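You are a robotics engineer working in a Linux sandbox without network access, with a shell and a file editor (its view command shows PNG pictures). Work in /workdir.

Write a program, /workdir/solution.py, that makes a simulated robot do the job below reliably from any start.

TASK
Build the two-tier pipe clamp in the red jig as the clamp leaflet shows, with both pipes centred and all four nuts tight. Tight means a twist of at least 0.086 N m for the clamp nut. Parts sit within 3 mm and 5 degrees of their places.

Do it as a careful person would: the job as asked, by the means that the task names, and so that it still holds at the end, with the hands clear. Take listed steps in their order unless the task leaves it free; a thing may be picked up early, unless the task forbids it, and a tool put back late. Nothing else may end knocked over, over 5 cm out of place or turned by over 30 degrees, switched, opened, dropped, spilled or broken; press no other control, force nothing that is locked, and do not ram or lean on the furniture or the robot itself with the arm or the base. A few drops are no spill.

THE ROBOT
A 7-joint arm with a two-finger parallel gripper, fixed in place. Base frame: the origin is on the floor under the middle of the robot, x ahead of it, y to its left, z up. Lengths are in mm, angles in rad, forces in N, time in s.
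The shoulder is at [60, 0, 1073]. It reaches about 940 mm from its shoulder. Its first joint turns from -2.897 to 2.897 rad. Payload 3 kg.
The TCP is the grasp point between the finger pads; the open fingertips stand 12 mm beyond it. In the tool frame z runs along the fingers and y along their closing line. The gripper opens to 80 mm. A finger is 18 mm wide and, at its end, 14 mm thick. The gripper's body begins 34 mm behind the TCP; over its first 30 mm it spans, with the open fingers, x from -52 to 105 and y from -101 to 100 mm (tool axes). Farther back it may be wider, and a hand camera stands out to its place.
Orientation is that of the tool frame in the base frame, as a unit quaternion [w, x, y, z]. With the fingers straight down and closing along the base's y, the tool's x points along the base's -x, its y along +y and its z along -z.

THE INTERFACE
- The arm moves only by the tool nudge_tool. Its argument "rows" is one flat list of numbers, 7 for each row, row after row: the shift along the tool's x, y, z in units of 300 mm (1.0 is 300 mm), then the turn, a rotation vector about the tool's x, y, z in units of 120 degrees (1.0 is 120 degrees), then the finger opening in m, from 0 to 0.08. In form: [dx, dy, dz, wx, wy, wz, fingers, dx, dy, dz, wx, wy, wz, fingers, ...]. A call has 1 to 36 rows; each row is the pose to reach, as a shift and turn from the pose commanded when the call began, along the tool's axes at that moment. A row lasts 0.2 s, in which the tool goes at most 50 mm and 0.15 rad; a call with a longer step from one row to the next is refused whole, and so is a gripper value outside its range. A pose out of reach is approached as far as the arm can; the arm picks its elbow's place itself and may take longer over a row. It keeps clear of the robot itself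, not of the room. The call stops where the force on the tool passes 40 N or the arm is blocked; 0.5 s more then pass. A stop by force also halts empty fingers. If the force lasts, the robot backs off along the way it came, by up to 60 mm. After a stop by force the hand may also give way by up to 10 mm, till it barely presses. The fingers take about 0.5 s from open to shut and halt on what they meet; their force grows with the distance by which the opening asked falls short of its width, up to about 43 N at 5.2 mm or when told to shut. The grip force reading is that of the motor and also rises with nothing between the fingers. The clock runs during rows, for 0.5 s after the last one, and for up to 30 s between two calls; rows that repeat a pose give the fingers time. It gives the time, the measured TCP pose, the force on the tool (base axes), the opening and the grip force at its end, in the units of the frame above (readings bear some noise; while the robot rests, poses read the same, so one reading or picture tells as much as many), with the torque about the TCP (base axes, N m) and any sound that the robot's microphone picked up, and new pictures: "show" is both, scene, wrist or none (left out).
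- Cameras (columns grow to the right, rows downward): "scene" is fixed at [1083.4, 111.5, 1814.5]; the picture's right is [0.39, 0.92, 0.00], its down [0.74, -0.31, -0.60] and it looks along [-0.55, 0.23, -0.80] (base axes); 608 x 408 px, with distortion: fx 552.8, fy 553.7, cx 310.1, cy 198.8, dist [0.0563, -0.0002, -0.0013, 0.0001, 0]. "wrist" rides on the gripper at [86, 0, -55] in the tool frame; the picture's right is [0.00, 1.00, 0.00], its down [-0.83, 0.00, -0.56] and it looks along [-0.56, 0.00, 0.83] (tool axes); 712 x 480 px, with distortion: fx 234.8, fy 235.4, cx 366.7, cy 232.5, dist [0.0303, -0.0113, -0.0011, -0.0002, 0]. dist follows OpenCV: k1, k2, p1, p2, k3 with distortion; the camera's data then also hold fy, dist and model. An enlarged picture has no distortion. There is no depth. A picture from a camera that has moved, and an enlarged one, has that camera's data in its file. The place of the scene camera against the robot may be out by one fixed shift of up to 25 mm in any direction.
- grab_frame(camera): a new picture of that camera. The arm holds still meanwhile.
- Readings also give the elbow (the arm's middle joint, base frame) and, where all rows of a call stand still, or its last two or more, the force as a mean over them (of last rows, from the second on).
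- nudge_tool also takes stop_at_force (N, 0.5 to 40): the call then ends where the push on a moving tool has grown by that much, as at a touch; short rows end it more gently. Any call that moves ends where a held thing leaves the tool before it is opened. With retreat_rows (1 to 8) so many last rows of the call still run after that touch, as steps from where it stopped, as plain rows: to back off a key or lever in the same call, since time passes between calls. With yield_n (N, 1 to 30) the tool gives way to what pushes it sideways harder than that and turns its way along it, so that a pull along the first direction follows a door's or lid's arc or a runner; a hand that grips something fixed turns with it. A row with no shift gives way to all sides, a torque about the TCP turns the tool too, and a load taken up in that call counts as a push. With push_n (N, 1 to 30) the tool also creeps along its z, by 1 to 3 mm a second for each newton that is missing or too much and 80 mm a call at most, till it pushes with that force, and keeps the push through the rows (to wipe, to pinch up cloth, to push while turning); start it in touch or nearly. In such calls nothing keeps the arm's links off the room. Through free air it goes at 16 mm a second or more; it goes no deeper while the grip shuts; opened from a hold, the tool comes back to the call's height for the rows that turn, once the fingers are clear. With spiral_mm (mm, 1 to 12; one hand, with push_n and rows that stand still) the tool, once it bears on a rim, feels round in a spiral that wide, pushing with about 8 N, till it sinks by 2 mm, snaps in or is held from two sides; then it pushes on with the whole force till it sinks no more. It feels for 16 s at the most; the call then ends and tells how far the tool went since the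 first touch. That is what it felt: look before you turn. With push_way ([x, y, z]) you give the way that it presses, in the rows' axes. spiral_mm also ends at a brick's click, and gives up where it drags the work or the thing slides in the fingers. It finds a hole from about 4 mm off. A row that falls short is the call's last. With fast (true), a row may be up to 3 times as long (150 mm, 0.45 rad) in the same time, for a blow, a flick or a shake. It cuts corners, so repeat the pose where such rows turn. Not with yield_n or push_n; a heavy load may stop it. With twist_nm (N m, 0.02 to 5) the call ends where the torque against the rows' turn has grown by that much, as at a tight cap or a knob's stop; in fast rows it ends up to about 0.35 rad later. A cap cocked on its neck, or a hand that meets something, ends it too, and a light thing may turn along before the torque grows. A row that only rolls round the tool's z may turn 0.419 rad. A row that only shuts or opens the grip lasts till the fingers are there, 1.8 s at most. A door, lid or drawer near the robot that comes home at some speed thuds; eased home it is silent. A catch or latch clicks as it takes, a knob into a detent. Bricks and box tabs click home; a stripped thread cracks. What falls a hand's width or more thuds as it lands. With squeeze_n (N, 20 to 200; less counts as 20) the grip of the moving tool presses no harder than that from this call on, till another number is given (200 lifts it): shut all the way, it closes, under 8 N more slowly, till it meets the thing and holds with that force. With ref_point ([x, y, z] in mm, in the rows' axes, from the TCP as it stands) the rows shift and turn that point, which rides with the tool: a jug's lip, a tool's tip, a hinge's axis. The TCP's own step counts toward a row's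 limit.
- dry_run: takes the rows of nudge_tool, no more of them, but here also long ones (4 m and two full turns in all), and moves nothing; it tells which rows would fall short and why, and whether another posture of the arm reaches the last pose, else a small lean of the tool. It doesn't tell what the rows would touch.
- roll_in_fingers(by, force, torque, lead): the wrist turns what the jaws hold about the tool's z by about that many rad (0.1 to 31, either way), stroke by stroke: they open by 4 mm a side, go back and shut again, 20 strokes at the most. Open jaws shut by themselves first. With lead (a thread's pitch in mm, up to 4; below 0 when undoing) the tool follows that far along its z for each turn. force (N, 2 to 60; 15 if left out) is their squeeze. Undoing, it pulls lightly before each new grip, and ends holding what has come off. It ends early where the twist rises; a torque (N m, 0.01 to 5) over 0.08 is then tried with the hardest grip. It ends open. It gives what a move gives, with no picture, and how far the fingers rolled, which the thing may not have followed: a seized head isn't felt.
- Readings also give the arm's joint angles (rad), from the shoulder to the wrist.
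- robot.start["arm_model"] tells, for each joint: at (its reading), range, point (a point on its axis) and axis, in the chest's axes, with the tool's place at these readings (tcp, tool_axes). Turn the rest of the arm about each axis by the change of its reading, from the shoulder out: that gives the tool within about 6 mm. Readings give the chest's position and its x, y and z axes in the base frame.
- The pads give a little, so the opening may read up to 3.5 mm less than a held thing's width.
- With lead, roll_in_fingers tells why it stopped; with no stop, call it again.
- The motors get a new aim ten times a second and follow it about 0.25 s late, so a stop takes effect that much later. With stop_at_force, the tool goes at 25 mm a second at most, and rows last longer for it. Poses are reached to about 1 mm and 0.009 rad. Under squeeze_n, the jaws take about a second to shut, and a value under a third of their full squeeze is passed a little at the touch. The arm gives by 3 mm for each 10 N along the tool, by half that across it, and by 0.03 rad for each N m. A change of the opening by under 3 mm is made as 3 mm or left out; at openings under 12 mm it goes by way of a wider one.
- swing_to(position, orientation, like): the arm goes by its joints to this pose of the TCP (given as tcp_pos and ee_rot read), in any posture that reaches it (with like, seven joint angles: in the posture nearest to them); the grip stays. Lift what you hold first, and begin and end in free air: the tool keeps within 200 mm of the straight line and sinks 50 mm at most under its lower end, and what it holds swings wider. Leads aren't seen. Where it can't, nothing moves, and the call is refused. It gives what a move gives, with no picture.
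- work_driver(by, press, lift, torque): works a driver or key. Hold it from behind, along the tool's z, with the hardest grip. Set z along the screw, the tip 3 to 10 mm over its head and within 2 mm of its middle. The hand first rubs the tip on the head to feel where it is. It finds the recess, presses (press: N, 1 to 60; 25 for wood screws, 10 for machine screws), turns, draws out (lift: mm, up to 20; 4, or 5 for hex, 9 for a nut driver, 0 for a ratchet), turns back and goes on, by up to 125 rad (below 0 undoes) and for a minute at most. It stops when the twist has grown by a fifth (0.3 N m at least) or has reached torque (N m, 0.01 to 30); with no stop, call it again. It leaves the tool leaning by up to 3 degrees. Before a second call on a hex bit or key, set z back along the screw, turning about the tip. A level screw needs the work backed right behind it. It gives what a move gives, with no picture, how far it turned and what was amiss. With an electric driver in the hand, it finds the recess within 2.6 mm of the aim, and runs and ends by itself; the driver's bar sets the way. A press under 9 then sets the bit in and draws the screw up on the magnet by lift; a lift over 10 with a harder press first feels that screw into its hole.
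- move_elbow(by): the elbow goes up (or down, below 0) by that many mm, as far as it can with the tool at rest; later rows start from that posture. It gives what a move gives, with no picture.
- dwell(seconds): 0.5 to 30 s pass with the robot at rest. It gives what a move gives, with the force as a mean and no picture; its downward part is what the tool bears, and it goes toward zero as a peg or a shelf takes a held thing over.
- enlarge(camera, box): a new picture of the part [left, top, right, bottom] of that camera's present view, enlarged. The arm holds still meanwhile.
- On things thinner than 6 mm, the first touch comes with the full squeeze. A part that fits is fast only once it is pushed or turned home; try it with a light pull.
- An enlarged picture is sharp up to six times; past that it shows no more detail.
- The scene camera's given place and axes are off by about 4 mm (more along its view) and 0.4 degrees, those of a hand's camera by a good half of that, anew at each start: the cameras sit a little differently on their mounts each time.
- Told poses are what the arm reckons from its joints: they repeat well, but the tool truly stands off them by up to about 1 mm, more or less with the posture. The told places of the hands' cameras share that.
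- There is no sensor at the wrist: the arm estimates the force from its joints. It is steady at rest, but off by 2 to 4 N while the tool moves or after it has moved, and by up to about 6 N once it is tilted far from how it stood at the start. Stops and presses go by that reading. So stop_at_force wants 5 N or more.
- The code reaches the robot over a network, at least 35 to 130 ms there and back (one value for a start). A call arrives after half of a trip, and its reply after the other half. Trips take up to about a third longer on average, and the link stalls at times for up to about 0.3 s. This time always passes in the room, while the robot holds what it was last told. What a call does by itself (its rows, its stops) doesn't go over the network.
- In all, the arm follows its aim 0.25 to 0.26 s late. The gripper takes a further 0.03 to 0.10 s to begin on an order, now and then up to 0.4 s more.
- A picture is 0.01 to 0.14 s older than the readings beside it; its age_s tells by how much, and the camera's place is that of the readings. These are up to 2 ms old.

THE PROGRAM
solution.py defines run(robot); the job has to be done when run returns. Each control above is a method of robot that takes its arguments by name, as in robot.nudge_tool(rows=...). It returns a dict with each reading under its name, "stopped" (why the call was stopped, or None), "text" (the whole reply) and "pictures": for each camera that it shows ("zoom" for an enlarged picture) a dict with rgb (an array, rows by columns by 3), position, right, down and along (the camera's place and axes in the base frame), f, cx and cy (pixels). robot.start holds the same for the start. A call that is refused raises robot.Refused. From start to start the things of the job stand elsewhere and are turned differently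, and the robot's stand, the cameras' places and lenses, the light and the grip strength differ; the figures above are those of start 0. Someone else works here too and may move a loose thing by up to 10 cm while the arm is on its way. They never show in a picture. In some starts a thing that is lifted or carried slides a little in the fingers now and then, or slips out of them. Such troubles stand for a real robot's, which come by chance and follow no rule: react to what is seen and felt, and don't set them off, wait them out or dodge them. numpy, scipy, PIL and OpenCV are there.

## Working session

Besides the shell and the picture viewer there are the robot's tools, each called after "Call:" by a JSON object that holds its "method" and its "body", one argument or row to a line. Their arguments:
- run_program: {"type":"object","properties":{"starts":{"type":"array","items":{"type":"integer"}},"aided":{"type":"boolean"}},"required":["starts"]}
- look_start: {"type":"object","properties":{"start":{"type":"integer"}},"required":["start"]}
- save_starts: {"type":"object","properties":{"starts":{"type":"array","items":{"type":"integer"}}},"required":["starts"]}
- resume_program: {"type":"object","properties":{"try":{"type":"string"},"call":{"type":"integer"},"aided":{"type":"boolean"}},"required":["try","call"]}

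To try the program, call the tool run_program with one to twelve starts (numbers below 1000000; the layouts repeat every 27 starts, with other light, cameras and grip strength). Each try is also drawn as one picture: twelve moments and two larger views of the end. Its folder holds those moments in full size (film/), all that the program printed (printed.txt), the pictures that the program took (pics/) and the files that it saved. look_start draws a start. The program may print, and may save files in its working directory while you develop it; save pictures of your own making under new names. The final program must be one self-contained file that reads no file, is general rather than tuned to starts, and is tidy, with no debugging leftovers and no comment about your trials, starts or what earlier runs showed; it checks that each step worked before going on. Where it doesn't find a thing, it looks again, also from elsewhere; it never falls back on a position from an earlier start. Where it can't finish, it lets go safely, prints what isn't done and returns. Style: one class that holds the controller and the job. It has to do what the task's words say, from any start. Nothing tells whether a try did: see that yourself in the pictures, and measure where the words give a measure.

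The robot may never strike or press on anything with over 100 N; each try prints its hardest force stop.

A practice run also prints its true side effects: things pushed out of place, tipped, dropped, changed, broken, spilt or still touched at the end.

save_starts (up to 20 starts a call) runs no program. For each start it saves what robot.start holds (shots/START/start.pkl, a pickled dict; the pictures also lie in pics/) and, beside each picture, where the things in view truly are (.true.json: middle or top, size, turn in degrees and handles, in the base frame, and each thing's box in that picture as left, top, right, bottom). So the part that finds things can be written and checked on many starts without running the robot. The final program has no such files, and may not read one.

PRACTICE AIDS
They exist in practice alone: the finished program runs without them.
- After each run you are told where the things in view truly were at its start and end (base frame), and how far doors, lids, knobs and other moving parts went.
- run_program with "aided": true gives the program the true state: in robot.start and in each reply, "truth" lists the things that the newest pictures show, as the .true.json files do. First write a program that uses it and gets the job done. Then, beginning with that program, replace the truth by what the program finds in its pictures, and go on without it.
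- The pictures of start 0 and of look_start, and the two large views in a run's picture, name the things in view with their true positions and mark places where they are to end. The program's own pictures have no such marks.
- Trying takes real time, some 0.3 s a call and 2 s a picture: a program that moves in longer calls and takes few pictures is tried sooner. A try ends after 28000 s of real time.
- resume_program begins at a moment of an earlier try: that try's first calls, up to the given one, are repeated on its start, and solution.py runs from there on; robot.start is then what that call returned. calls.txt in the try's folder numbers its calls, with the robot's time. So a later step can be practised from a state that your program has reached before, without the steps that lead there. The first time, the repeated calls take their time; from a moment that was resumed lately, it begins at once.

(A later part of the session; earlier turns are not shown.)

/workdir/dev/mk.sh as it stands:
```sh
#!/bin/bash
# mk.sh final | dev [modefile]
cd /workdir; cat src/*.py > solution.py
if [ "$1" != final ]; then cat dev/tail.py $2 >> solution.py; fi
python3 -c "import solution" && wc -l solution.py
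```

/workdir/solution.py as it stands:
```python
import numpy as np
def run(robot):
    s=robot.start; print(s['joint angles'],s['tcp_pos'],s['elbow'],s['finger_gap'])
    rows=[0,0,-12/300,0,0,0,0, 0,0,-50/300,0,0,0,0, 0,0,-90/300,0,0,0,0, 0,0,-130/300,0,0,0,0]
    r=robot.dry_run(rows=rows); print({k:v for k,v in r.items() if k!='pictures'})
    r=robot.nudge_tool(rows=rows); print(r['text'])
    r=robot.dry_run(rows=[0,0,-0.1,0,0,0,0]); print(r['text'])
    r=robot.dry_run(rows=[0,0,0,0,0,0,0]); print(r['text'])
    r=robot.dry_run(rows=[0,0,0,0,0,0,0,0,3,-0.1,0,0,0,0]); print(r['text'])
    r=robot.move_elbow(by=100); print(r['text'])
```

```bash
cd /workdir && sed -n 268,502p src/f_job.py
```

```text
    def explained(self, shape, frame, match=GOOD_FIT):
        return any(thing.match >= match for thing in self.rivals(shape, frame))

    def locate(self, view, shape, guess):
        """Fits a loose part. Nuts and pipes tell their distance poorly, so they are rather taken to touch the ground."""
        frame, match = settle(view, shape, guess)
        if shape.round:
            lying = [at_height(view, levelled(lie), self.ground(lie[:3, 3]) + shape.half[2]) for lie in (guess, frame)]
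            rest = best_fit(view, shape, [snap(view, shape, lie) for lie in lying], slack=STANDING)
            return max(rest, (frame, 0.75 * match), key=itemgetter(1))
        drop = min((underside(shape, frame) - self.ground(corner) for corner in corners(shape, frame)), key=abs)
        if shape is NUT and abs(drop) < 6.5:
            frame = at_height(view, frame, frame[2, 3] - drop)
        return frame, match

    def discover(self, view, shape, lie=np.eye(3), rise=0.0):
        """Adds the parts of one kind that a picture shows, each confirmed in a closer picture."""
        bench = self.board.frame[2, 3] - BOARD.half[2]
        for guess in outline_matches(view, shape, bench + 7 + rise, lie):
            if self.explained(shape, guess) or not looks_like(view, shape, guess):
                continue
            frame, match = settle(view, shape, guess)
            frame = at_height(view, frame, guess[2, 3])
            if match < (POOR_FIT if shape is NUT else 0.2) or self.explained(shape, frame):
                continue
            close = self.look_at(shape, frame, 14, self.assembly())
            frame, match = self.locate(close, shape, frame)
            whole = in_picture(close, project(close, apply(frame, shape.edges[:, :3]))).mean() > 0.9
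            rests = bench - 8 < underside(shape, frame) < self.ground(frame[:3, 3]) + 14 + 1.2 * rise
            needed = (FAIR_FIT + 0.08 * sum(norm(doubt - frame[:3, 3]) < 15 for doubt in self.doubts)
                      + self.intrusion(np.array([[*frame[:2, 3], bench]])) / 150)
            if match > needed and whole and rests and looks_like(close, shape, frame):
                if exposure(close, shape, frame) > 0.55 and not self.explained(shape, frame, match):
                    self.forget(*self.rivals(shape, frame))
                    self.loose.append(thing_at(shape, frame, match))

    def forget(self, *parts):
        self.loose = [thing for thing in self.loose if all(thing is not part for part in parts)]

    def doubt(self, part):
        """Forgets a part, and asks for better evidence before believing in one there again."""
        self.forget(part)
        self.doubts.append(part.frame[:3, 3])

    def picture_of_area(self, point):
        along = yaw_of(self.board.frame) + np.array((1, -1)) * np.pi / 2
        self.view_from_above(point, headings=along)
        return self.look(point + CORNERS * (165, 122, 0) @ self.board.frame[:3, :3].T, self.assembly())

    def areas(self, columns=(-290, 0, 290), rows=(115, -105)):
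        return [apply(self.board.frame, (x, y, 0)) for turn_back, y in enumerate(rows)
                for x in columns[::-1 if turn_back % 2 else 1]]

    def survey(self):
        """Finds the parts, what they rest on, and what else stands around the board."""
        views = []
        for point in self.areas():
            views.append(self.picture_of_area(point))
            for shape in KINDS:
                if self.missing(shape, 0.6) > 0 or shape is NUT:
                    self.discover(views[-1], shape)
            for lie in (LEANING, ON_SIDE) * (self.missing(NUT, 0.5) > 0):
                self.discover(views[-1], NUT, lie)
        for thing in sorted(self.loose, key=lambda thing: thing.match):
            if self.missing(thing.shape) < 0 and thing.match < GOOD_FIT:
                self.forget(thing)
        for thing in self.loose:
            around = thing.frame[:3, 3] + CORNERS * (70, 70, 0) @ self.board.frame[:3, :3].T
            if not np.any([in_picture(view, project(view, around)) for view in views], axis=0).all():
                with suppress(RuntimeError):
                    views.append(self.picture_of_area(thing.frame[:3, 3]))
        self.clutter = clutter_heights(views, self.board.frame, self.loose)
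        self.note_supports()

    def note_supports(self):
        for thing in self.loose:
            base = pose((*thing.frame[:2, 3], self.ground(thing.frame[:3, 3])), turn(Z * yaw_of(thing.frame)))
            self.supports += [thing_at(block_shape("support", half), base @ pose(X * x))
                              for x, half in SUPPORTS.get(thing.shape.name, ())]

    def search(self, shape):
        """Looks for the missing parts of a kind: first under the hand, then everywhere, however they may lie."""
        self.move(self.raised(self.aim))
        self.set_fingers(WIDE_OPEN)
        lies = (np.eye(3), LEANING, ON_SIDE) if shape is NUT else (np.eye(3),) if shape.long else (np.eye(3), ON_SIDE)
        near = np.r_[self.aim[:2, 3], self.board.frame[2, 3]]
        places = [near] + sorted(self.areas(), key=lambda point: norm(point - near))
        for point in places + [self.jig.frame[:3, 3]] + self.areas((-400, -140, 140, 400), (-150, 0, 170)):
            try:
                view = self.picture_of_area(point)
            except RuntimeError:
                continue
            on_clamp = norm((point - self.jig.frame[:3, 3])[:2]) < 100
            for rise, lie in product((0, 20, 40, 60, 80, 105) if on_clamp else (0,), lies):
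                self.discover(view, shape, lie, rise)
                if self.missing(shape) <= 0:
                    return

    def measure_clamp(self, *screens):
        """Measures the jig anew, or the stud plate once it is in; tells whether it is still where it was."""
        shape, frame = (STUD_PLATE, self.clamp) if self.built else (JIG, self.jig.frame)
        screens = [*screens, *self.load(), *(thing for thing in self.assembly() if thing.shape is not shape)]
        top = apply(frame, CORNERS * (60, 32, 14) + Z * 38) if self.built else corners(JIG, frame, 4)
        view = self.look(top, screens)
        guesses = [shifted(frame, (x, y, 0)) for x, y in product((-4, 0, 4), repeat=2)]
        found, match = refit(view, shape, frame, guesses, slack=STANDING)
        if match > POOR_FIT:
            self.place_clamp(found if self.built else found @ IN_JIG)
            step = self.jig.frame[2, 3] - JIG.half[2] - BOARD.half[2] - self.board.frame[2, 3]
            self.board.frame = shifted(self.board.frame, Z * np.clip(step, -1, 1) / 5)
        return match > POOR_FIT

    def place_clamp(self, frame):
        self.clamp = levelled(frame)
        self.jig.frame = self.clamp @ inverse(IN_JIG)

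    def load(self):
        return [] if self.held is None else [thing_at(self.held.shape, self.tool @ self.held.frame)]

    def find_clamp(self):
        """Finds the jig again, with what is built in it, after it has been moved."""
        view = self.picture_of_area(self.jig.frame[:3, 3])
        view.screens, before = view.screens[:2] + self.load(), self.clamp
        guesses = [guess @ IN_JIG for guess in outline_matches(view, JIG, underside(JIG, self.jig.frame), most=3)]
        if self.built:
            tips = Record(**{**vars(STUD_PLATE), "face": STUD_PLATE.half[2], "half": np.array((24, 24, 48))})
            guesses += outline_matches(view, tips, underside(STUD_PLATE, before), most=3)
        for guess in [before] + guesses:
            self.place_clamp(pose(guess[:3, 3], turn(Z * wrap(yaw_of(guess) - yaw_of(before), np.pi)) @ before[:3, :3]))
            if self.measure_clamp():
                return True
        self.place_clamp(before)
        return False

    def measure_load(self):
        """Measures how the held part sits in the fingers. A pipe is seen too much from its end to tell a short slide."""
        held = self.held
        view = self.look_at(held.shape, self.tool @ held.frame, 10)
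        view.camera, view.screens = inverse(self.tool) @ view.camera, hand_screens(np.eye(4), held.width)
        step = 2 if held.shape is NUT else 4
        slips = product((0, -step, step, -2 * step, 2 * step), (0, step, 2 * step), (0, -0.2, 0.2))
        guesses = [pose((x, 0, z), turn(Y * pitch)) @ held.frame for x, z, pitch in slips]
        frame, match = refit(view, held.shape, held.frame, guesses, slack=GRIPPED, reaches=fit_reaches(held.shape))
        lengthwise = local(frame, held.frame[:3, 3])[0]
        if held.shape.round and abs(lengthwise) < 5:
            frame = frame @ pose(X * lengthwise)
        if match > POOR_FIT:
            held.frame = upright(held.shape, frame, -Z)
        else:
            self.read(self.robot.dwell(seconds=2))
        if self.is_empty():
            raise RuntimeError(f"the {held.shape.name} has left the fingers")
        return match > POOR_FIT

    def is_empty(self):
        return self.reply["finger_gap"] < 3

    # ------------------------------------------------------------ planning

    def plan_fitting(self, step, grip, width, margin=0.7):
        """The best way to put a part that is held like this in its place: its pose there, and how far above that
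        it is let go. None if there is no way."""
        shape, options = step.shape, []
        grip = upright(shape, grip, -Z)
        if shape is NUT and (abs(grip[0, 3]) > 1.6 or -grip[2, 2] < np.cos(0.08) or not 8.5 < grip[2, 3] < 12
                             or width != 17):
            return None
        longest_fall = np.clip(entry_height(step) - 7, 0, 60) if goes_on_studs(shape) else 0
        for yaw in np.arange(0, 6.28, shape.period):
            place = step.frame @ pose(rotation=turn(Z * yaw))
            tool = self.clamp @ place @ inverse(grip)
            if self.strain(tool) > OUT_OF_REACH or tool[2, 2] > -0.8:
                continue
            if shape is NUT:
                options.append(Record(place=place, fall=0, cost=abs(self.wrist_turn(tool) - 1.2)))
                continue
            hand = self.arm_points(tool, width, width + RELEASE)
            things, fall = [self.board] + self.assembly(), None
            for lift in np.linspace(longest_fall, 0, int(longest_fall / 2) + 1):
                if gaps(hand + Z * lift, things, margin + 1).min() < margin:
                    break
                fall = lift
            if fall is not None:
                faces_out = tool[:3, 0] @ (tool[:3, 3] - self.clamp[:3, 3]) > 25
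                options.append(Record(place=place, fall=fall, cost=fall / 15 + self.effort(tool) + 0.5 * faces_out))
        return min(options, key=lambda option: option.cost, default=None)

    def handling(self, shape, grasp):
        """The cost of a grasp, leaving the surroundings aside."""
        spoilt = sum(np.all(apart(grasp.tool, tool) < np.array((8, 0.15))) for tool in self.spoilt_grasps)
        turned = apart(grasp.tool, self.aim)[1] > 0.18
        return awkwardness(shape, grasp) + self.effort(grasp.tool) + 0.7 * turned + 8 * spoilt

    def plan_grasp(self, part, step):
        """The best grasp; one that lets the part go straight to its place is much preferred."""
        things = [thing for thing in self.things()
                  if thing.shape.long or apart(thing.frame, part.frame)[0] < 200]
        fittings, best, tried = {}, Record(cost=np.inf), []

        def cost(grasp):
            hand, way = self.arm_points(grasp.tool, grasp.opening), grasp.tool[:3, 2]
            swept = np.vstack([hand, hand - 12 * way, hand - STAND_OFF * way, hand + 30 * Z])
            return self.handling(part.shape, grasp) + self.crowding(swept, things)

        def better(grasp):
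            grasp.cost = grasp.own_cost = cost(grasp)
            if grasp.cost < best.cost:
                grip = held_pose(grasp, part.frame)
                key = grasp.width, *np.round(grip[:3, 2:], 2).ravel()
                if key not in fittings:
                    fittings[key] = self.plan_fitting(step, grip, grasp.width, margin=3)
                grasp.cost += (16 if part.shape.long else 8) * (fittings[key] is None)
            return min(best, grasp, key=lambda option: option.cost)

        options = grasps(part.shape, part.frame, step.frame[2, :3] if part.shape.sided else Z)
        for least, grasp in sorted(((self.handling(part.shape, option), option) for option in options), key=itemgetter(0)):
            if least < best.cost:
                best, tried = better(grasp), tried + [grasp]
        if best.own_cost > 2 * EASY:
            kinds = {grasp.tool[:3, 1].tobytes(): grasp for grasp in sorted(tried, key=lambda option: -option.own_cost)}
            for grasp in sorted(kinds.values(), key=lambda option: option.own_cost)[:8]:
                change = optimize.fmin(lambda change, start=grasp: cost(varied(start, change)), np.zeros(5), maxfun=250,
                                       initial_simplex=2 * np.eye(6, 5), disp=False)
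                best = better(varied(grasp, change))
        if best.cost > IMPOSSIBLE:
            self.doubt(part)
            raise RuntimeError(f"the hand cannot get at the {part.shape.name}")
        return best

    def plan_setting_down(self, step):
        """The pose of the hand that lays the held part on a free spot, as nearly the right way up as it can."""
        shape, grip, things = self.held.shape, self.held.frame, self.things()
        spots = apply(self.board.frame, level_grid((-266, -126), (267, 127), 14, BOARD.half[2]).reshape(-1, 3))
        room = np.min([thing.shape.distance(local(thing.frame, spots + 4 * Z)) for thing in things[1:]], axis=0)
        costs = (0.2 * np.maximum(shape.half.max() + 25 - room, 0) + norm(spots - self.aim[:3, 3]) / 300
```

```bash
cd /workdir && cat src/c_vision.py src/d_search.py
```

```text
# ---------------------------------------------------------------- pictures and the fitting of shapes to them

def make_view(picture, correction=np.eye(4)):
    """A picture with its camera; the correction turns the told pose of the camera into the measured one."""
    told = pose(picture["position"], Rotation.from_matrix(
        np.column_stack([picture[axis] for axis in ("right", "down", "along")])).as_matrix())
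    rgb = np.ascontiguousarray(picture["rgb"], np.uint8)
    focal = np.array([picture["f"], picture.get("fy", picture["f"])])
    centre = np.array([picture["cx"], picture["cy"]]) - 0.5
    if picture.get("dist") is not None:
        matrix = np.array([[focal[0], 0, centre[0]], [0, focal[1], centre[1]], [0, 0, 1]])
        rgb = cv2.undistort(rgb, matrix, np.array(picture["dist"], float))
    tone = np.log(cv2.GaussianBlur(rgb.astype(np.float32), (0, 0), 0.9) + 40)
    return Record(rgb=rgb, tone=tone, field=edge_field(tone), told=told, camera=told @ correction, focal=focal, centre=centre,
                  size=np.array(rgb.shape[1::-1]), light=np.percentile(rgb[::8, ::8].mean(axis=-1), 60), screens=[])


def project(view, points):
    seen = local(view.camera, points)
    return seen[..., :2] / np.maximum(seen[..., 2:], 1.0) * view.focal + view.centre


def rays(view, pixels):
    plane = (np.asarray(pixels, float) - view.centre) / view.focal
    return unit(np.concatenate([plane, np.ones_like(plane[..., :1])], axis=-1) @ view.camera[:3, :3].T)


def on_level(view, pixels, height):
    way, eye = rays(view, pixels), view.camera[:3, 3]
    return eye + way * (height - eye[2]) / np.minimum(way[..., 2:], -1e-3)


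def in_picture(view, pixels, margin=3):
    return np.all((pixels >= margin) & (pixels < view.size - margin), axis=-1)


def pixels_per_mm(view, point):
    return view.focal[0] / max(local(view.camera, point)[2], 20.0)


def sample(image, pixels):
    return cv2.remap(image, pixels.astype(np.float32), None, cv2.INTER_LINEAR, borderMode=cv2.BORDER_REPLICATE)


def hidden(screen, points, eye):
    """Which of the points a thing hides from the eye."""
    points = local(screen.frame, points)
    sight = local(screen.frame, eye) - points + 1e-9
    low, high = np.sort([(side * screen.shape.half - points) / sight for side in (1, -1)], axis=0)
    enter, leave = np.maximum(low.max(axis=1), 1 / norm(sight)), np.minimum(high.min(axis=1), 1)
    result = enter < leave
    if result.any():
        shares = np.linspace(enter[result], leave[result], 14)[1:-1, :, None]
        result[result] = screen.shape.distance(points[result] + shares * sight[result]).min(axis=0) < 0
    return result


def visible_edges(view, shape, frame):
    """The edge points of a shape that the camera can see: their places, pixels and normals in the picture."""
    eye = local(frame, view.camera[:3, 3])
    edges = [shape.edges]
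    for a, b, radius in shape.rods:
        axis = unit(np.subtract(b, a))
        out = eye - a - (eye - a) @ axis * axis
        near = min(radius / max(norm(out), 1e-6), 1.0)
        for side in (1, -1):
            offset = radius * (near * unit(out) + side * np.sqrt(1 - near ** 2) * np.cross(axis, unit(out)))
            edges.append(line(a + offset, b + offset))
    edges = np.vstack(edges)
    steps = np.array([0.7, 1.5, 3, 5, 8, 12, 18, 26, 36])[:, None, None]
    edges = edges[shape.distance(edges[:, :3] + steps * unit(eye - edges[:, :3])).min(axis=0) > -0.05]
    points, ways = apply(frame, edges[:, :3]), edges[:, 3:] @ frame[:3, :3].T
    pixels = project(view, points)
    keep = in_picture(view, pixels)
    for screen in view.screens:
        keep[keep] = ~hidden(screen, points[keep], view.camera[:3, 3])
    along = unit(project(view, points + 0.1 * ways) - pixels)
    return points[keep], pixels[keep], along[keep, ::-1] * (1, -1)


def find_edges(view, pixels, normals, reach):
    """For each pixel, the offset along its normal to the likeliest edge in the picture, and how sure that is."""
    span = int(np.ceil(reach)) + 6
    offsets = np.arange(-span, span + 1)
    across = pixels[:, None] + offsets[:, None] * normals[:, None]
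    along = normals[:, None, ::-1] * (1, -1)
    profile = sum(sample(view.tone, across + k * along) for k in (-2, -1, 0, 1, 2)) / 5
    change = profile[:, 2:] - profile[:, :-2]
    grey = change.mean(axis=-1)
    slope = np.hypot(grey, norm(change - grey[..., None]))
    before, middle, after = slope[:, 4:-6], slope[:, 5:-5], slope[:, 6:-4]
    shading = np.minimum(slope[:, :-10], slope[:, 10:])
    crisp = np.maximum(middle - shading, 0) ** 2 / (middle + 1e-6) * ((middle >= before) & (middle > after))
    sure = crisp ** 2 / (crisp ** 2 + 0.018 ** 2)
    merit = sure * crisp ** 0.25 * np.exp(-0.5 * (offsets[6:-6] / (0.8 * reach)) ** 2)
    best = np.arange(len(pixels)), merit.argmax(axis=1)
    bend = np.minimum(before[best] - 2 * middle[best] + after[best], -1e-9)
    return offsets[6:-6][best[1]] + np.clip(0.5 * (before[best] - after[best]) / bend, -0.5, 0.5), sure[best]


def robust_step(jacobian, offset, sure, reach, stiffness, pull):
    """Least squares that disregards stray edges; the stiffness holds the step toward the pull."""
    step = np.zeros(jacobian.shape[1])
    for share in (1.0, 0.6, 0.4, 0.3, 0.3):
        weight = sure / (1 + ((offset - jacobian @ step) / max(share * reach, 1.0)) ** 2) ** 2
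        weighted = jacobian.T * (weight / (reach / 2) ** 2)
        step = np.linalg.solve(weighted @ jacobian + stiffness, weighted @ offset + stiffness @ pull)
    return step


def nudged(frame, step):
    return pose(frame[:3, 3] + step[:3], turn(step[3:]) @ frame[:3, :3])


# How freely a fit may shift (mm) and turn (rad) a pose along and about x, y and z.
FREE = (10, 10, 10, 0.3, 0.3, 0.3)
LEVEL = (10, 10, 10, 0.0003, 0.0003, 0.3)
RESTING = (10, 10, 0.05, 0.0003, 0.0003, 0.3)
STANDING = (10, 10, 1, 0.001, 0.001, 0.3)
GRIPPED = (10, 1, 10, 0.03, 0.3, 0.03)
GOOD_FIT, FAIR_FIT, POOR_FIT = 0.68, 0.42, 0.28


def edge_field(tone):
    """The direction of the edge at each pixel, as a doubled angle; its length nears 1 at a clear edge."""
    dx, dy = (cv2.Sobel(tone, cv2.CV_32F, *order, scale=1 / 8) for order in ((1, 0), (0, 1)))
    xx, yy, xy = ((a * b).mean(axis=-1) for a, b in ((dx, dx), (dy, dy), (dx, dy)))
    shading = cv2.erode(cv2.blur(xx + yy, (3, 3)), np.ones((9, 9)))
    return np.dstack([xx - yy, 2 * xy]) / (xx + yy + 8 * shading + 0.013 ** 2)[..., None]


def agreement(field, normals):
    nx, ny = normals.T
    return np.maximum(field[..., 0] * (nx * nx - ny * ny) + field[..., 1] * 2 * nx * ny, 0)


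def snap(view, shape, guess):
    """Of many small shifts of a pose across the view, the one in which both its sides and its ends lie on edges."""
    points, _, normals = visible_edges(view, shape, guess)
    if len(points) < 12:
        return guess
    shifts = np.linspace(-12, 12, 19) if shape.long else np.linspace(-8, 8, 33)
    grid = np.array(list(product(shifts, shifts, np.linspace(-0.08, 0.08, 9) if shape.long else [0])))
    steps = np.hstack([grid[:, :2] @ view.camera[:3, :2].T, grid[:, 2:] * Z])
    moved = points + steps[:, None, :3] + np.cross(steps[:, None, 3:], points - guess[:3, 3])
    rarity = np.sum(normals @ np.linalg.inv(normals.T @ normals + np.eye(2)) * normals, axis=1)
    return nudged(guess, steps[np.argmax(agreement(sample(view.field, project(view, moved)), normals) @ rarity)])


def likeness(view, shape, frame):
    """The share of a shape's edges that the picture bears out, with much weight on its worst side."""
    _, pixels, normals = visible_edges(view, shape, frame)
    if len(pixels) < 12:
        return 0.0
    reach = max(2.0, 0.5 * pixels_per_mm(view, frame[:3, 3]))
    offset, sure = find_edges(view, pixels, normals, reach)
    found = unit(sample(view.field, (pixels + offset[:, None] * normals)[None])[0])
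    match = sure * agreement(found, normals) ** 2 * np.exp(-0.5 * (offset / (0.6 * reach)) ** 2)
    outward = normals * np.sign(np.sum(normals * (pixels - pixels.mean(axis=0)), axis=1, keepdims=True))
    sides = np.maximum(outward[::4] @ outward.T, 0) ** 6
    worst = np.min((sides @ match + 2 * match.mean()) / (sides.sum(axis=1) + 2))
    return float(np.sqrt(worst * match.mean()))


def fit(view, shape, guess, slack=FREE, reaches=(3, 2, 1.2, 0.7, 0.4, 0.3)):
    """The pose near the guess whose edges match the picture best, and its likeness."""
    frame, stiffness = guess, np.diag(1 / np.square(slack))
    for reach_mm in reaches:
        points, pixels, normals = visible_edges(view, shape, frame)
        if len(points) < 12:
            return guess, 0.0
        reach = np.clip(reach_mm * pixels_per_mm(view, frame[:3, 3]), 2.0, 40.0)
        offset, sure = find_edges(view, pixels, normals, reach)
        seen = local(view.camera, points)
        lateral = normals * view.focal / seen[:, 2:]
        slope = np.column_stack([lateral, -np.sum(lateral * seen[:, :2], axis=1) / seen[:, 2]]) @ view.camera[:3, :3].T
        jacobian = np.hstack([slope, np.cross(points - frame[:3, 3], slope)])
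        pull = np.r_[guess[:3, 3] - frame[:3, 3], turn_vector(guess[:3, :3] @ frame[:3, :3].T)]
        frame = nudged(frame, robust_step(jacobian, offset, sure, reach, stiffness, pull))
    return frame, likeness(view, shape, frame)


def best_fit(view, shape, guesses, **options):
    return max((fit(view, shape, guess, **options) for guess in guesses), key=itemgetter(1))


def refit(view, shape, expected, guesses, **options):
    """The fit from the expected pose, unless the one from another guess is clearly better."""
    found = fit(view, shape, expected, **options)
    other = found if found[1] > GOOD_FIT else best_fit(view, shape, [found[0], *guesses], **options)
    return other if other[1] > 1.35 * found[1] else found


def exposure(view, shape, frame):
    """The share of a shape's edges that no other thing hides."""
    clear = Record(**{**vars(view), "screens": []})
    return len(visible_edges(view, shape, frame)[0]) / max(len(visible_edges(clear, shape, frame)[0]), 1)


# ---------------------------------------------------------------- finding things in a picture

def tints(rgb):
    """How reddish and how yellowish colours are, whatever their brightness."""
    tone = np.log(np.asarray(rgb, np.float32) + 8)
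    return tone[..., :2] - tone[..., 1:]


def has_colour(rgb, colour):
    low, high = TINT_RANGES[colour]
    return np.all((tints(rgb) > low) & (tints(rgb) < high), axis=-1)


TINT_RANGES = {"red": ((0.33, -0.25), (2, 0.17)), "wood": ((0.06, 0.15), (0.42, 0.45)),
               "gold": ((-0.1, 0.42), (0.4, 1.5)), "green": ((-2, 0.1), (-0.2, 1.5)),
               "black": ((-0.2, -0.22), (0.12, 0.13)), "steel": ((-0.2, -0.22), (0.12, 0.13))}


def looks_like(view, shape, frame):
    """Whether the picture shows the part's colour there; a pipe must also shine, and a steel plate stand out."""
    cube = np.stack(np.meshgrid(*[np.linspace(-0.96, 0.96, 15)] * 3), axis=-1).reshape(-1, 3) * shape.half
    corner = np.r_[shape.half[:2] + 10, shape.face]
    ring = mirrored([line(corner * start, corner, 8) for start in ((0, 1, 1), (1, 0, 1))])[:, :3]
    body = cube[shape.distance(cube) < (-3 if shape.round else -0.8)]
    pixels = [project(view, apply(frame, points)) for points in (body, ring)]
    if min(in_picture(view, some).mean() for some in pixels) < 0.3:
        return False
    inside, around = (sample(view.rgb, some[in_picture(view, some)][None])[0] + 1.0 for some in pixels)
    colour = np.median(inside, axis=0)
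    shade = colour.mean() / view.light
    if shape.round:
        stands_out = np.divide(*np.percentile(inside.mean(axis=1), (92, 8))) > 1.12
    else:
        stands_out = shape is NUT or np.mean(norm(np.log(around / colour)) > 0.12) > 0.5
    neutral = {"black": shade < 0.95, "steel": shade > 0.6 and stands_out}
    return has_colour(colour, shape.colour) and neutral.get(shape.colour, True)


def level_grid(low, high, cell, height):
    x, y = np.meshgrid(*(np.arange(a, b, cell) for a, b in zip(low[:2], high[:2])))
    return np.stack([x, y, np.full_like(x, height, float)], axis=-1)


def rectangle(points):
    """The least level rectangle round some points: its pose, with x along its length, and its two sizes."""
    middle, sizes, degrees = cv2.minAreaRect(points[:, :2].astype(np.float32))
    yaw = np.radians(degrees) + (np.pi / 2 if sizes[0] < sizes[1] else 0)
    return pose((*middle, points[0, 2]), turn(Z * yaw)), max(sizes), min(sizes)


def red_patches(view):
    """Rough poses for the jig: red patches, those amid wood first, as far away as their size tells."""
    smooth = cv2.GaussianBlur(view.rgb, (0, 0), 1.2)
    labels, _ = ndimage.label(ndimage.binary_opening(has_colour(smooth, "red")))
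    found = []
    for label in np.flatnonzero(np.bincount(labels.ravel()) > 300)[1:]:
        patch = labels == label
        around = ndimage.binary_dilation(patch, iterations=int(np.sqrt(patch.sum()) / 5)) & ~patch
        wooden = has_colour(smooth[around], "wood").mean()
        eye = view.camera[:3, 3]
        frame, length, width = rectangle(on_level(view, np.argwhere(patch)[:, ::-1], eye[2] - 1000))
        if wooden > 0.3 and 0.4 < width / length < 0.85:
            scale = 2.02 * np.sqrt(JIG.half[0] * JIG.half[1] / (length * width))
            found.append((wooden, pose(eye + (frame[:3, 3] - eye) * scale, frame[:3, :3])))
    return [frame for _, frame in sorted(found, key=lambda patch: -patch[0])]


def board_around(view, jig):
    """The pose of the wooden board under the jig, and its likeness."""
    grid = level_grid(jig[:3, 3] - 450, jig[:3, 3] + 450, 2, jig[2, 3] - JIG.half[2])
    pixels = project(view, grid)
    wood = has_colour(sample(cv2.GaussianBlur(view.rgb, (0, 0), 1), pixels), "wood") & in_picture(view, pixels)
    labels, patches = ndimage.label(ndimage.binary_opening(wood, iterations=2))
    if not patches:
        return jig, 0.0
    near = np.bincount(labels[norm(grid - jig[:3, 3]) < 150], minlength=patches + 1)
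    near[0] = 0
    top = rectangle(grid[near[labels] >= 0.15 * near.max()])[0]
    guesses = [top @ pose((x, y, -BOARD.half[2])) for x, y in product((0, -25, 25), (0, -15, 15))]
    return best_fit(view, BOARD, guesses, slack=RESTING, reaches=(14, 9, 6, 4, 3))


def outline_matches(view, shape, ground, lie=np.eye(3), most=10):
    """The poses in which a shape that lies like this on the ground matches the picture's edges best."""
    flat, rise = lie[2, 2] > 0.99, np.abs(lie[2]) @ shape.half
    face = shape.face if flat else rise / 2
    above = Record(camera=pose(Z * 400, np.diag([1, -1, -1])), focal=1, centre=9, size=18, screens=[])
    points, _, normals = visible_edges(above, shape, pose(rotation=lie))
    on_face = np.abs(points[:, 2] - face) < 13
    points, angles = points[on_face], -np.arctan2(*normals[on_face].T[::-1])

    fine, coarse, height = 0.75, int(np.ceil(shape.half.max() / 25)), ground + rise + face
    seen, eye = on_level(view, CORNERS[::2, :2].clip(0) * view.size, height), view.camera[:3, 3]
    grid = level_grid(np.maximum(seen.min(axis=0), eye - 450), np.minimum(seen.max(axis=0), eye + 450), fine, height)
    if min(grid.shape[:2]) < 20:
        return []
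    pixels = project(view, grid)
    field = edge_field(sample(view.tone, pixels)) * in_picture(view, pixels)[..., None]
    field, grid = cv2.GaussianBlur(field, (0, 0), 0.5 * coarse)[::coarse, ::coarse], grid[::coarse, ::coarse]
    points = points / (fine * coarse)
    rim = int(norm(points[:, :2]).max()) + 2
    field = np.pad(field, ((rim, rim), (rim, rim), (0, 0)))

    period = shape.period if flat else 2 * np.pi
    yaws, scores = np.linspace(0, period, int(period * rim / 2.6) + 1, endpoint=False), []
    for yaw in yaws:
        stencil = np.zeros((2 * rim + 1, 2 * rim + 1, 2), np.float32)
        columns, rows, _ = np.rint(points @ turn(Z * yaw).T + rim).astype(int).T
        np.add.at(stencil, (rows, columns), np.column_stack([np.cos(2 * (angles + yaw)), np.sin(2 * (angles + yaw))]))
        scores.append(cv2.matchTemplate(field, stencil / len(points), cv2.TM_CCORR))
    best = np.max(scores, axis=0)
    peaks = np.argwhere((best == ndimage.maximum_filter(best, 15)) & (best > 0.22))
    matches = []
    for peak in sorted(map(tuple, peaks), key=lambda peak: -best[peak])[:most]:
        slant = np.eye(3) if flat or shape is not NUT else swing(Z, unit(eye - grid[peak]))
        yaw = yaws[np.argmax([score[peak] for score in scores])]
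        matches.append(pose(grid[peak] - Z * face, slant @ turn(Z * yaw) @ lie))
    return [snap(view, shape, match) for match in matches] if shape.long else matches


OVERTURNED, ON_SIDE, LEANING = turn(Y * np.pi), turn(Y * np.pi / 2), turn(Y * 0.9)


def upright(shape, frame, up=Z):
    """Of the poses in which a part looks the same, the one whose z is nearest to up."""
    if shape.round:
        return frame @ pose(rotation=turn(X * np.arctan2(-up @ frame[:3, 1], up @ frame[:3, 2])))
    return frame if shape.sided or frame[:3, 2] @ up > 0 else frame @ pose(rotation=OVERTURNED)


def levelled(frame):
    """The nearest pose that has one of its axes plumb."""
    axis = frame[:3, np.abs(frame[2, :3]).argmax()]
    return pose(frame[:3, 3], swing(axis * np.sign(axis[2]), Z) @ frame[:3, :3])


def other_way_up(view, shape, frame):
    """Whether the shading of a half shell shows a groove where this pose has none, or the reverse."""
    facing = unit(local(frame, view.camera[:3, 3]))[2]
    middle = level_grid((-10, -12), (11, 13), 1, shape.half[2] * np.sign(facing))
    shade = np.median(sample(view.tone, project(view, apply(frame, middle))).mean(axis=-1), axis=1)
    return abs(facing) > 0.4 and (np.std(signal.detrend(shade)) > 0.014) != (facing > 0)


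def settle(view, shape, guess):
    """Fits a part from a rough guess: it may lie the other way up, higher or lower, or lean on something."""
    reaches = fit_reaches(shape)
    guess, sight = upright(shape, guess), unit(view.camera[:3, 3] - guess[:3, 3])
    other = OVERTURNED if shape is GREEN or shape is BLACK else turn(Z * np.pi / 6) if shape is NUT else None
    lies = [guess, snap(view, shape, guess)]
    if other is not None:
        lies.append(snap(view, shape, guess @ pose(rotation=other)))
    starts = [levelled(shifted(lie, sight * rise)) for lie in lies[1:] for rise in (0, -9, 9)]
    if shape.long:
        starts = [snap(view, shape, start) for start in starts]
    level = best_fit(view, shape, starts + [levelled(guess)], slack=LEVEL, reaches=reaches)
    leaning = best_fit(view, shape, [level[0]] + lies, reaches=reaches)
    if 0.12 < leaning[1] and max(level[1], leaning[1]) < GOOD_FIT and not shape.long:
        leans = [turn(Z * (yaw_of(guess) + k * np.pi / 4)) @ X * (0.5 if shape is NUT else 0.3) for k in range(8)]
        starts = [pose(leaning[0][:3, 3], turn(lean) @ lie[:3, :3]) for lie in lies[1:] for lean in leans]
        leaning = fit(view, shape, best_fit(view, shape, starts + [leaning[0]], reaches=reaches)[0], reaches=reaches)
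    level = best_fit(view, shape, [level[0], levelled(upright(shape, leaning[0]))], slack=LEVEL, reaches=reaches)
    lean = apart(upright(shape, leaning[0]), levelled(upright(shape, leaning[0])))[1]
    frame, match = leaning if leaning[1] > level[1] + (0.06 if lean * shape.half.max() > 2.8 else 0.25) else level
    if other is OVERTURNED and other_way_up(view, shape, frame):
        frame, match = fit(view, shape, frame @ pose(rotation=other), LEVEL, reaches)
    return upright(shape, frame), match


def fit_reaches(shape):
    return np.array((3, 2, 1.2, 0.7, 0.4)) * (0.6 if shape is NUT else 1)


def at_height(view, frame, height):
    """The pose at another height that the camera sees in the same direction."""
    return pose(on_level(view, project(view, frame[:3, 3]), height), frame[:3, :3])


CELL, MAP_HALF = 2.0, np.array((640, 440))


def clutter_heights(views, board, things):
    """A map about the board of how high unknown things may stand over the bench, going by their outlines.

    Bare ground is what is plain and joins the board. Whatever stands behind the board may rise like a propped sheet.
    """
    cells = level_grid(-MAP_HALF, MAP_HALF, CELL, -BOARD.half[2])
    outside = (np.abs(cells[..., :2]) - BOARD.half[:2]).max(axis=-1)
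    seen, unknown = np.zeros((2, *outside.shape), bool)
    for view in views:
        busy = cv2.dilate((norm(cv2.GaussianBlur(view.field, (0, 0), 1.5)) > 0.45).astype(np.uint8), np.ones((5, 5)))
        for thing in things:
            outline = project(view, apply(thing.frame, CORNERS * (thing.shape.half + (8, 8, 0))))
            cv2.fillConvexPoly(busy, cv2.convexHull(outline.astype(np.int32)), 0)
        pixels = project(view, apply(board, cells))
        shown = in_picture(view, pixels)
        plain = shown & ((sample(busy, pixels) == 0) | (outside < 12))
        labels, _ = ndimage.label(ndimage.binary_opening(plain, iterations=2))
        seen |= shown
        unknown |= shown & ~np.isin(labels, labels[(outside < 0) & (labels > 0)])
    unknown = ndimage.binary_opening((unknown | ~seen) & (outside > 0), iterations=3)
    depth = ndimage.distance_transform_edt(unknown) * CELL
    heights = np.minimum(8 + depth, np.where(cells[..., 1] < -BOARD.half[1], 10, 70)) * unknown
    behind = ndimage.binary_opening(unknown, iterations=8) & (cells[..., 1] > BOARD.half[1])
    sheet = ndimage.grey_closing(np.maximum.accumulate(ndimage.maximum_filter(behind, (9, 13))), (1, 90))
    return np.maximum(heights, np.minimum(2.2 * CELL * np.cumsum(sheet, axis=0), 280))
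```

```bash
cd /workdir && cat dev/m_first.py dev/m_survey.py dev/lg.sh dev/plans.py dev/ed.py; ls runs | tail -20
```

```text
MAXSET=4
def MODE(b,log):
    b.calibrate_camera(); b.find_jig(); b.place_clamp(b.jig.frame@IN_JIG); b.survey()
    for s in STEPS[:8]: b.do_step(s)
    b.withdraw()
def MODE(b,log):
    b.calibrate_camera(); b.find_jig(); b.place_clamp(b.jig.frame@IN_JIG); b.survey()
    for k in KINDS:
        if b.missing(k)>0: print('searching',k.name); b.search(k)
    d=_pk.load(open('survey.pkl','rb')); d['loose']=[(x.shape.name,x.frame,x.match) for x in b.loose]; _pk.dump(d,open('survey.pkl','wb'))
    print({k.name:b.missing(k) for k in KINDS if b.missing(k)})
#!/bin/bash
# lg.sh run start from to [maxlines]
sed -n "/$3/,/$4/p" /workdir/runs/$(printf %03d $1)_start$2/log.txt | grep -v "best_fit.* a0.0 at" | sed -E 's/ +/ /g; s/\[ /[/g; s/; the commanded pose is now the measured one//' | cut -c1-${6:-230} | head -${5:-60}
from common import *
run=int(sys.argv[1])
for n in map(int,sys.argv[2:]):
    b=builder(run,n); out=[]; t=time.time()
    for step in STEPS:
        b.search=lambda s:None
        try:
            p=b.choose(step); g=b.plan_grasp(p,step); grip=held_pose(g,p.frame); g.askew=np.arccos(np.clip(g.tool[:3,2]@g.square,-1,1))
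            direct=b.plan_fitting(step,grip,g.width) is not None
            b.forget(p); b.aim=g.tool
            s=''
            if not direct:
                b.held=Record(shape=p.shape,frame=upright(p.shape,grip,-Z),width=g.width); tl=b.plan_setting_down(step); lie=tl@b.held.frame
                s=' stage(t%d drop%.1f)'%(np.degrees(apart(upright(p.shape,lie),levelled(upright(p.shape,lie)))[1]),underside(p.shape,lie)-b.ground(lie[:3,3])); b.held=None
            if g.cost>(16 if p.shape is NUT else 9) or (s and p.shape is not NUT): out.append('%s@%s c%.0f(awk%.0f str%.0f sk%.2f) ask%.1f lean%.1f w%d g%s%s'%(p.shape.name[:5],local(b.board.frame,p.frame[:3,3])[:2].astype(int),g.cost,awkwardness(p.shape,g),b.strain(g.tool),np.arccos(min(1,abs(g.tool[:3,1]@g.across))),g.askew,np.arccos(-g.tool[2,2]),g.width,grip[[0,2],3].round(0),s))
            elif s: out.append('n'+s)
        except RuntimeError as e: out.append('FAIL '+str(e))
        b.built.append(step)
    print(n,'%ds'%(time.time()-t),'; '.join(out),flush=True)
def rep(name,*pairs):
    import glob
    p=glob.glob('/workdir/src/%s_*.py'%name)[0] if len(name)==1 else '/workdir/'+name; s=open(p).read()
    for a,b in zip(pairs[::2],pairs[1::2]):
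        assert s.count(a)==1,(s.count(a),a); s=s.replace(a,b)
    open(p,'w').write(s)
def redef(name,fn,new):
    """replace a whole function/method"""
    import glob,re
    p=glob.glob('/workdir/src/%s_*.py'%name)[0]; s=open(p).read()
    m=re.search(r'^( *)def %s\('%fn,s,re.M); ind=m[1]
    e=re.compile(r'\n\n+(?= {0,%d}\S)'%len(ind)).search(s,m.end()); end=e.start() if e else len(s.rstrip())
    open(p,'w').write(s[:m.start()]+new.strip('\n')+s[end:])
018_start3
018_start4
018_start5
018_start6
018_start7
018_start8
018_start9
019_start54
019_start55
019_start56
019_start57
019_start60
019_start61
019_start63
019_start64
019_start67
019_start68
019_start72
019_start79
020_start63
```

```bash
cd /workdir && dev/mk.sh dev
```

```text
1641 solution.py
```

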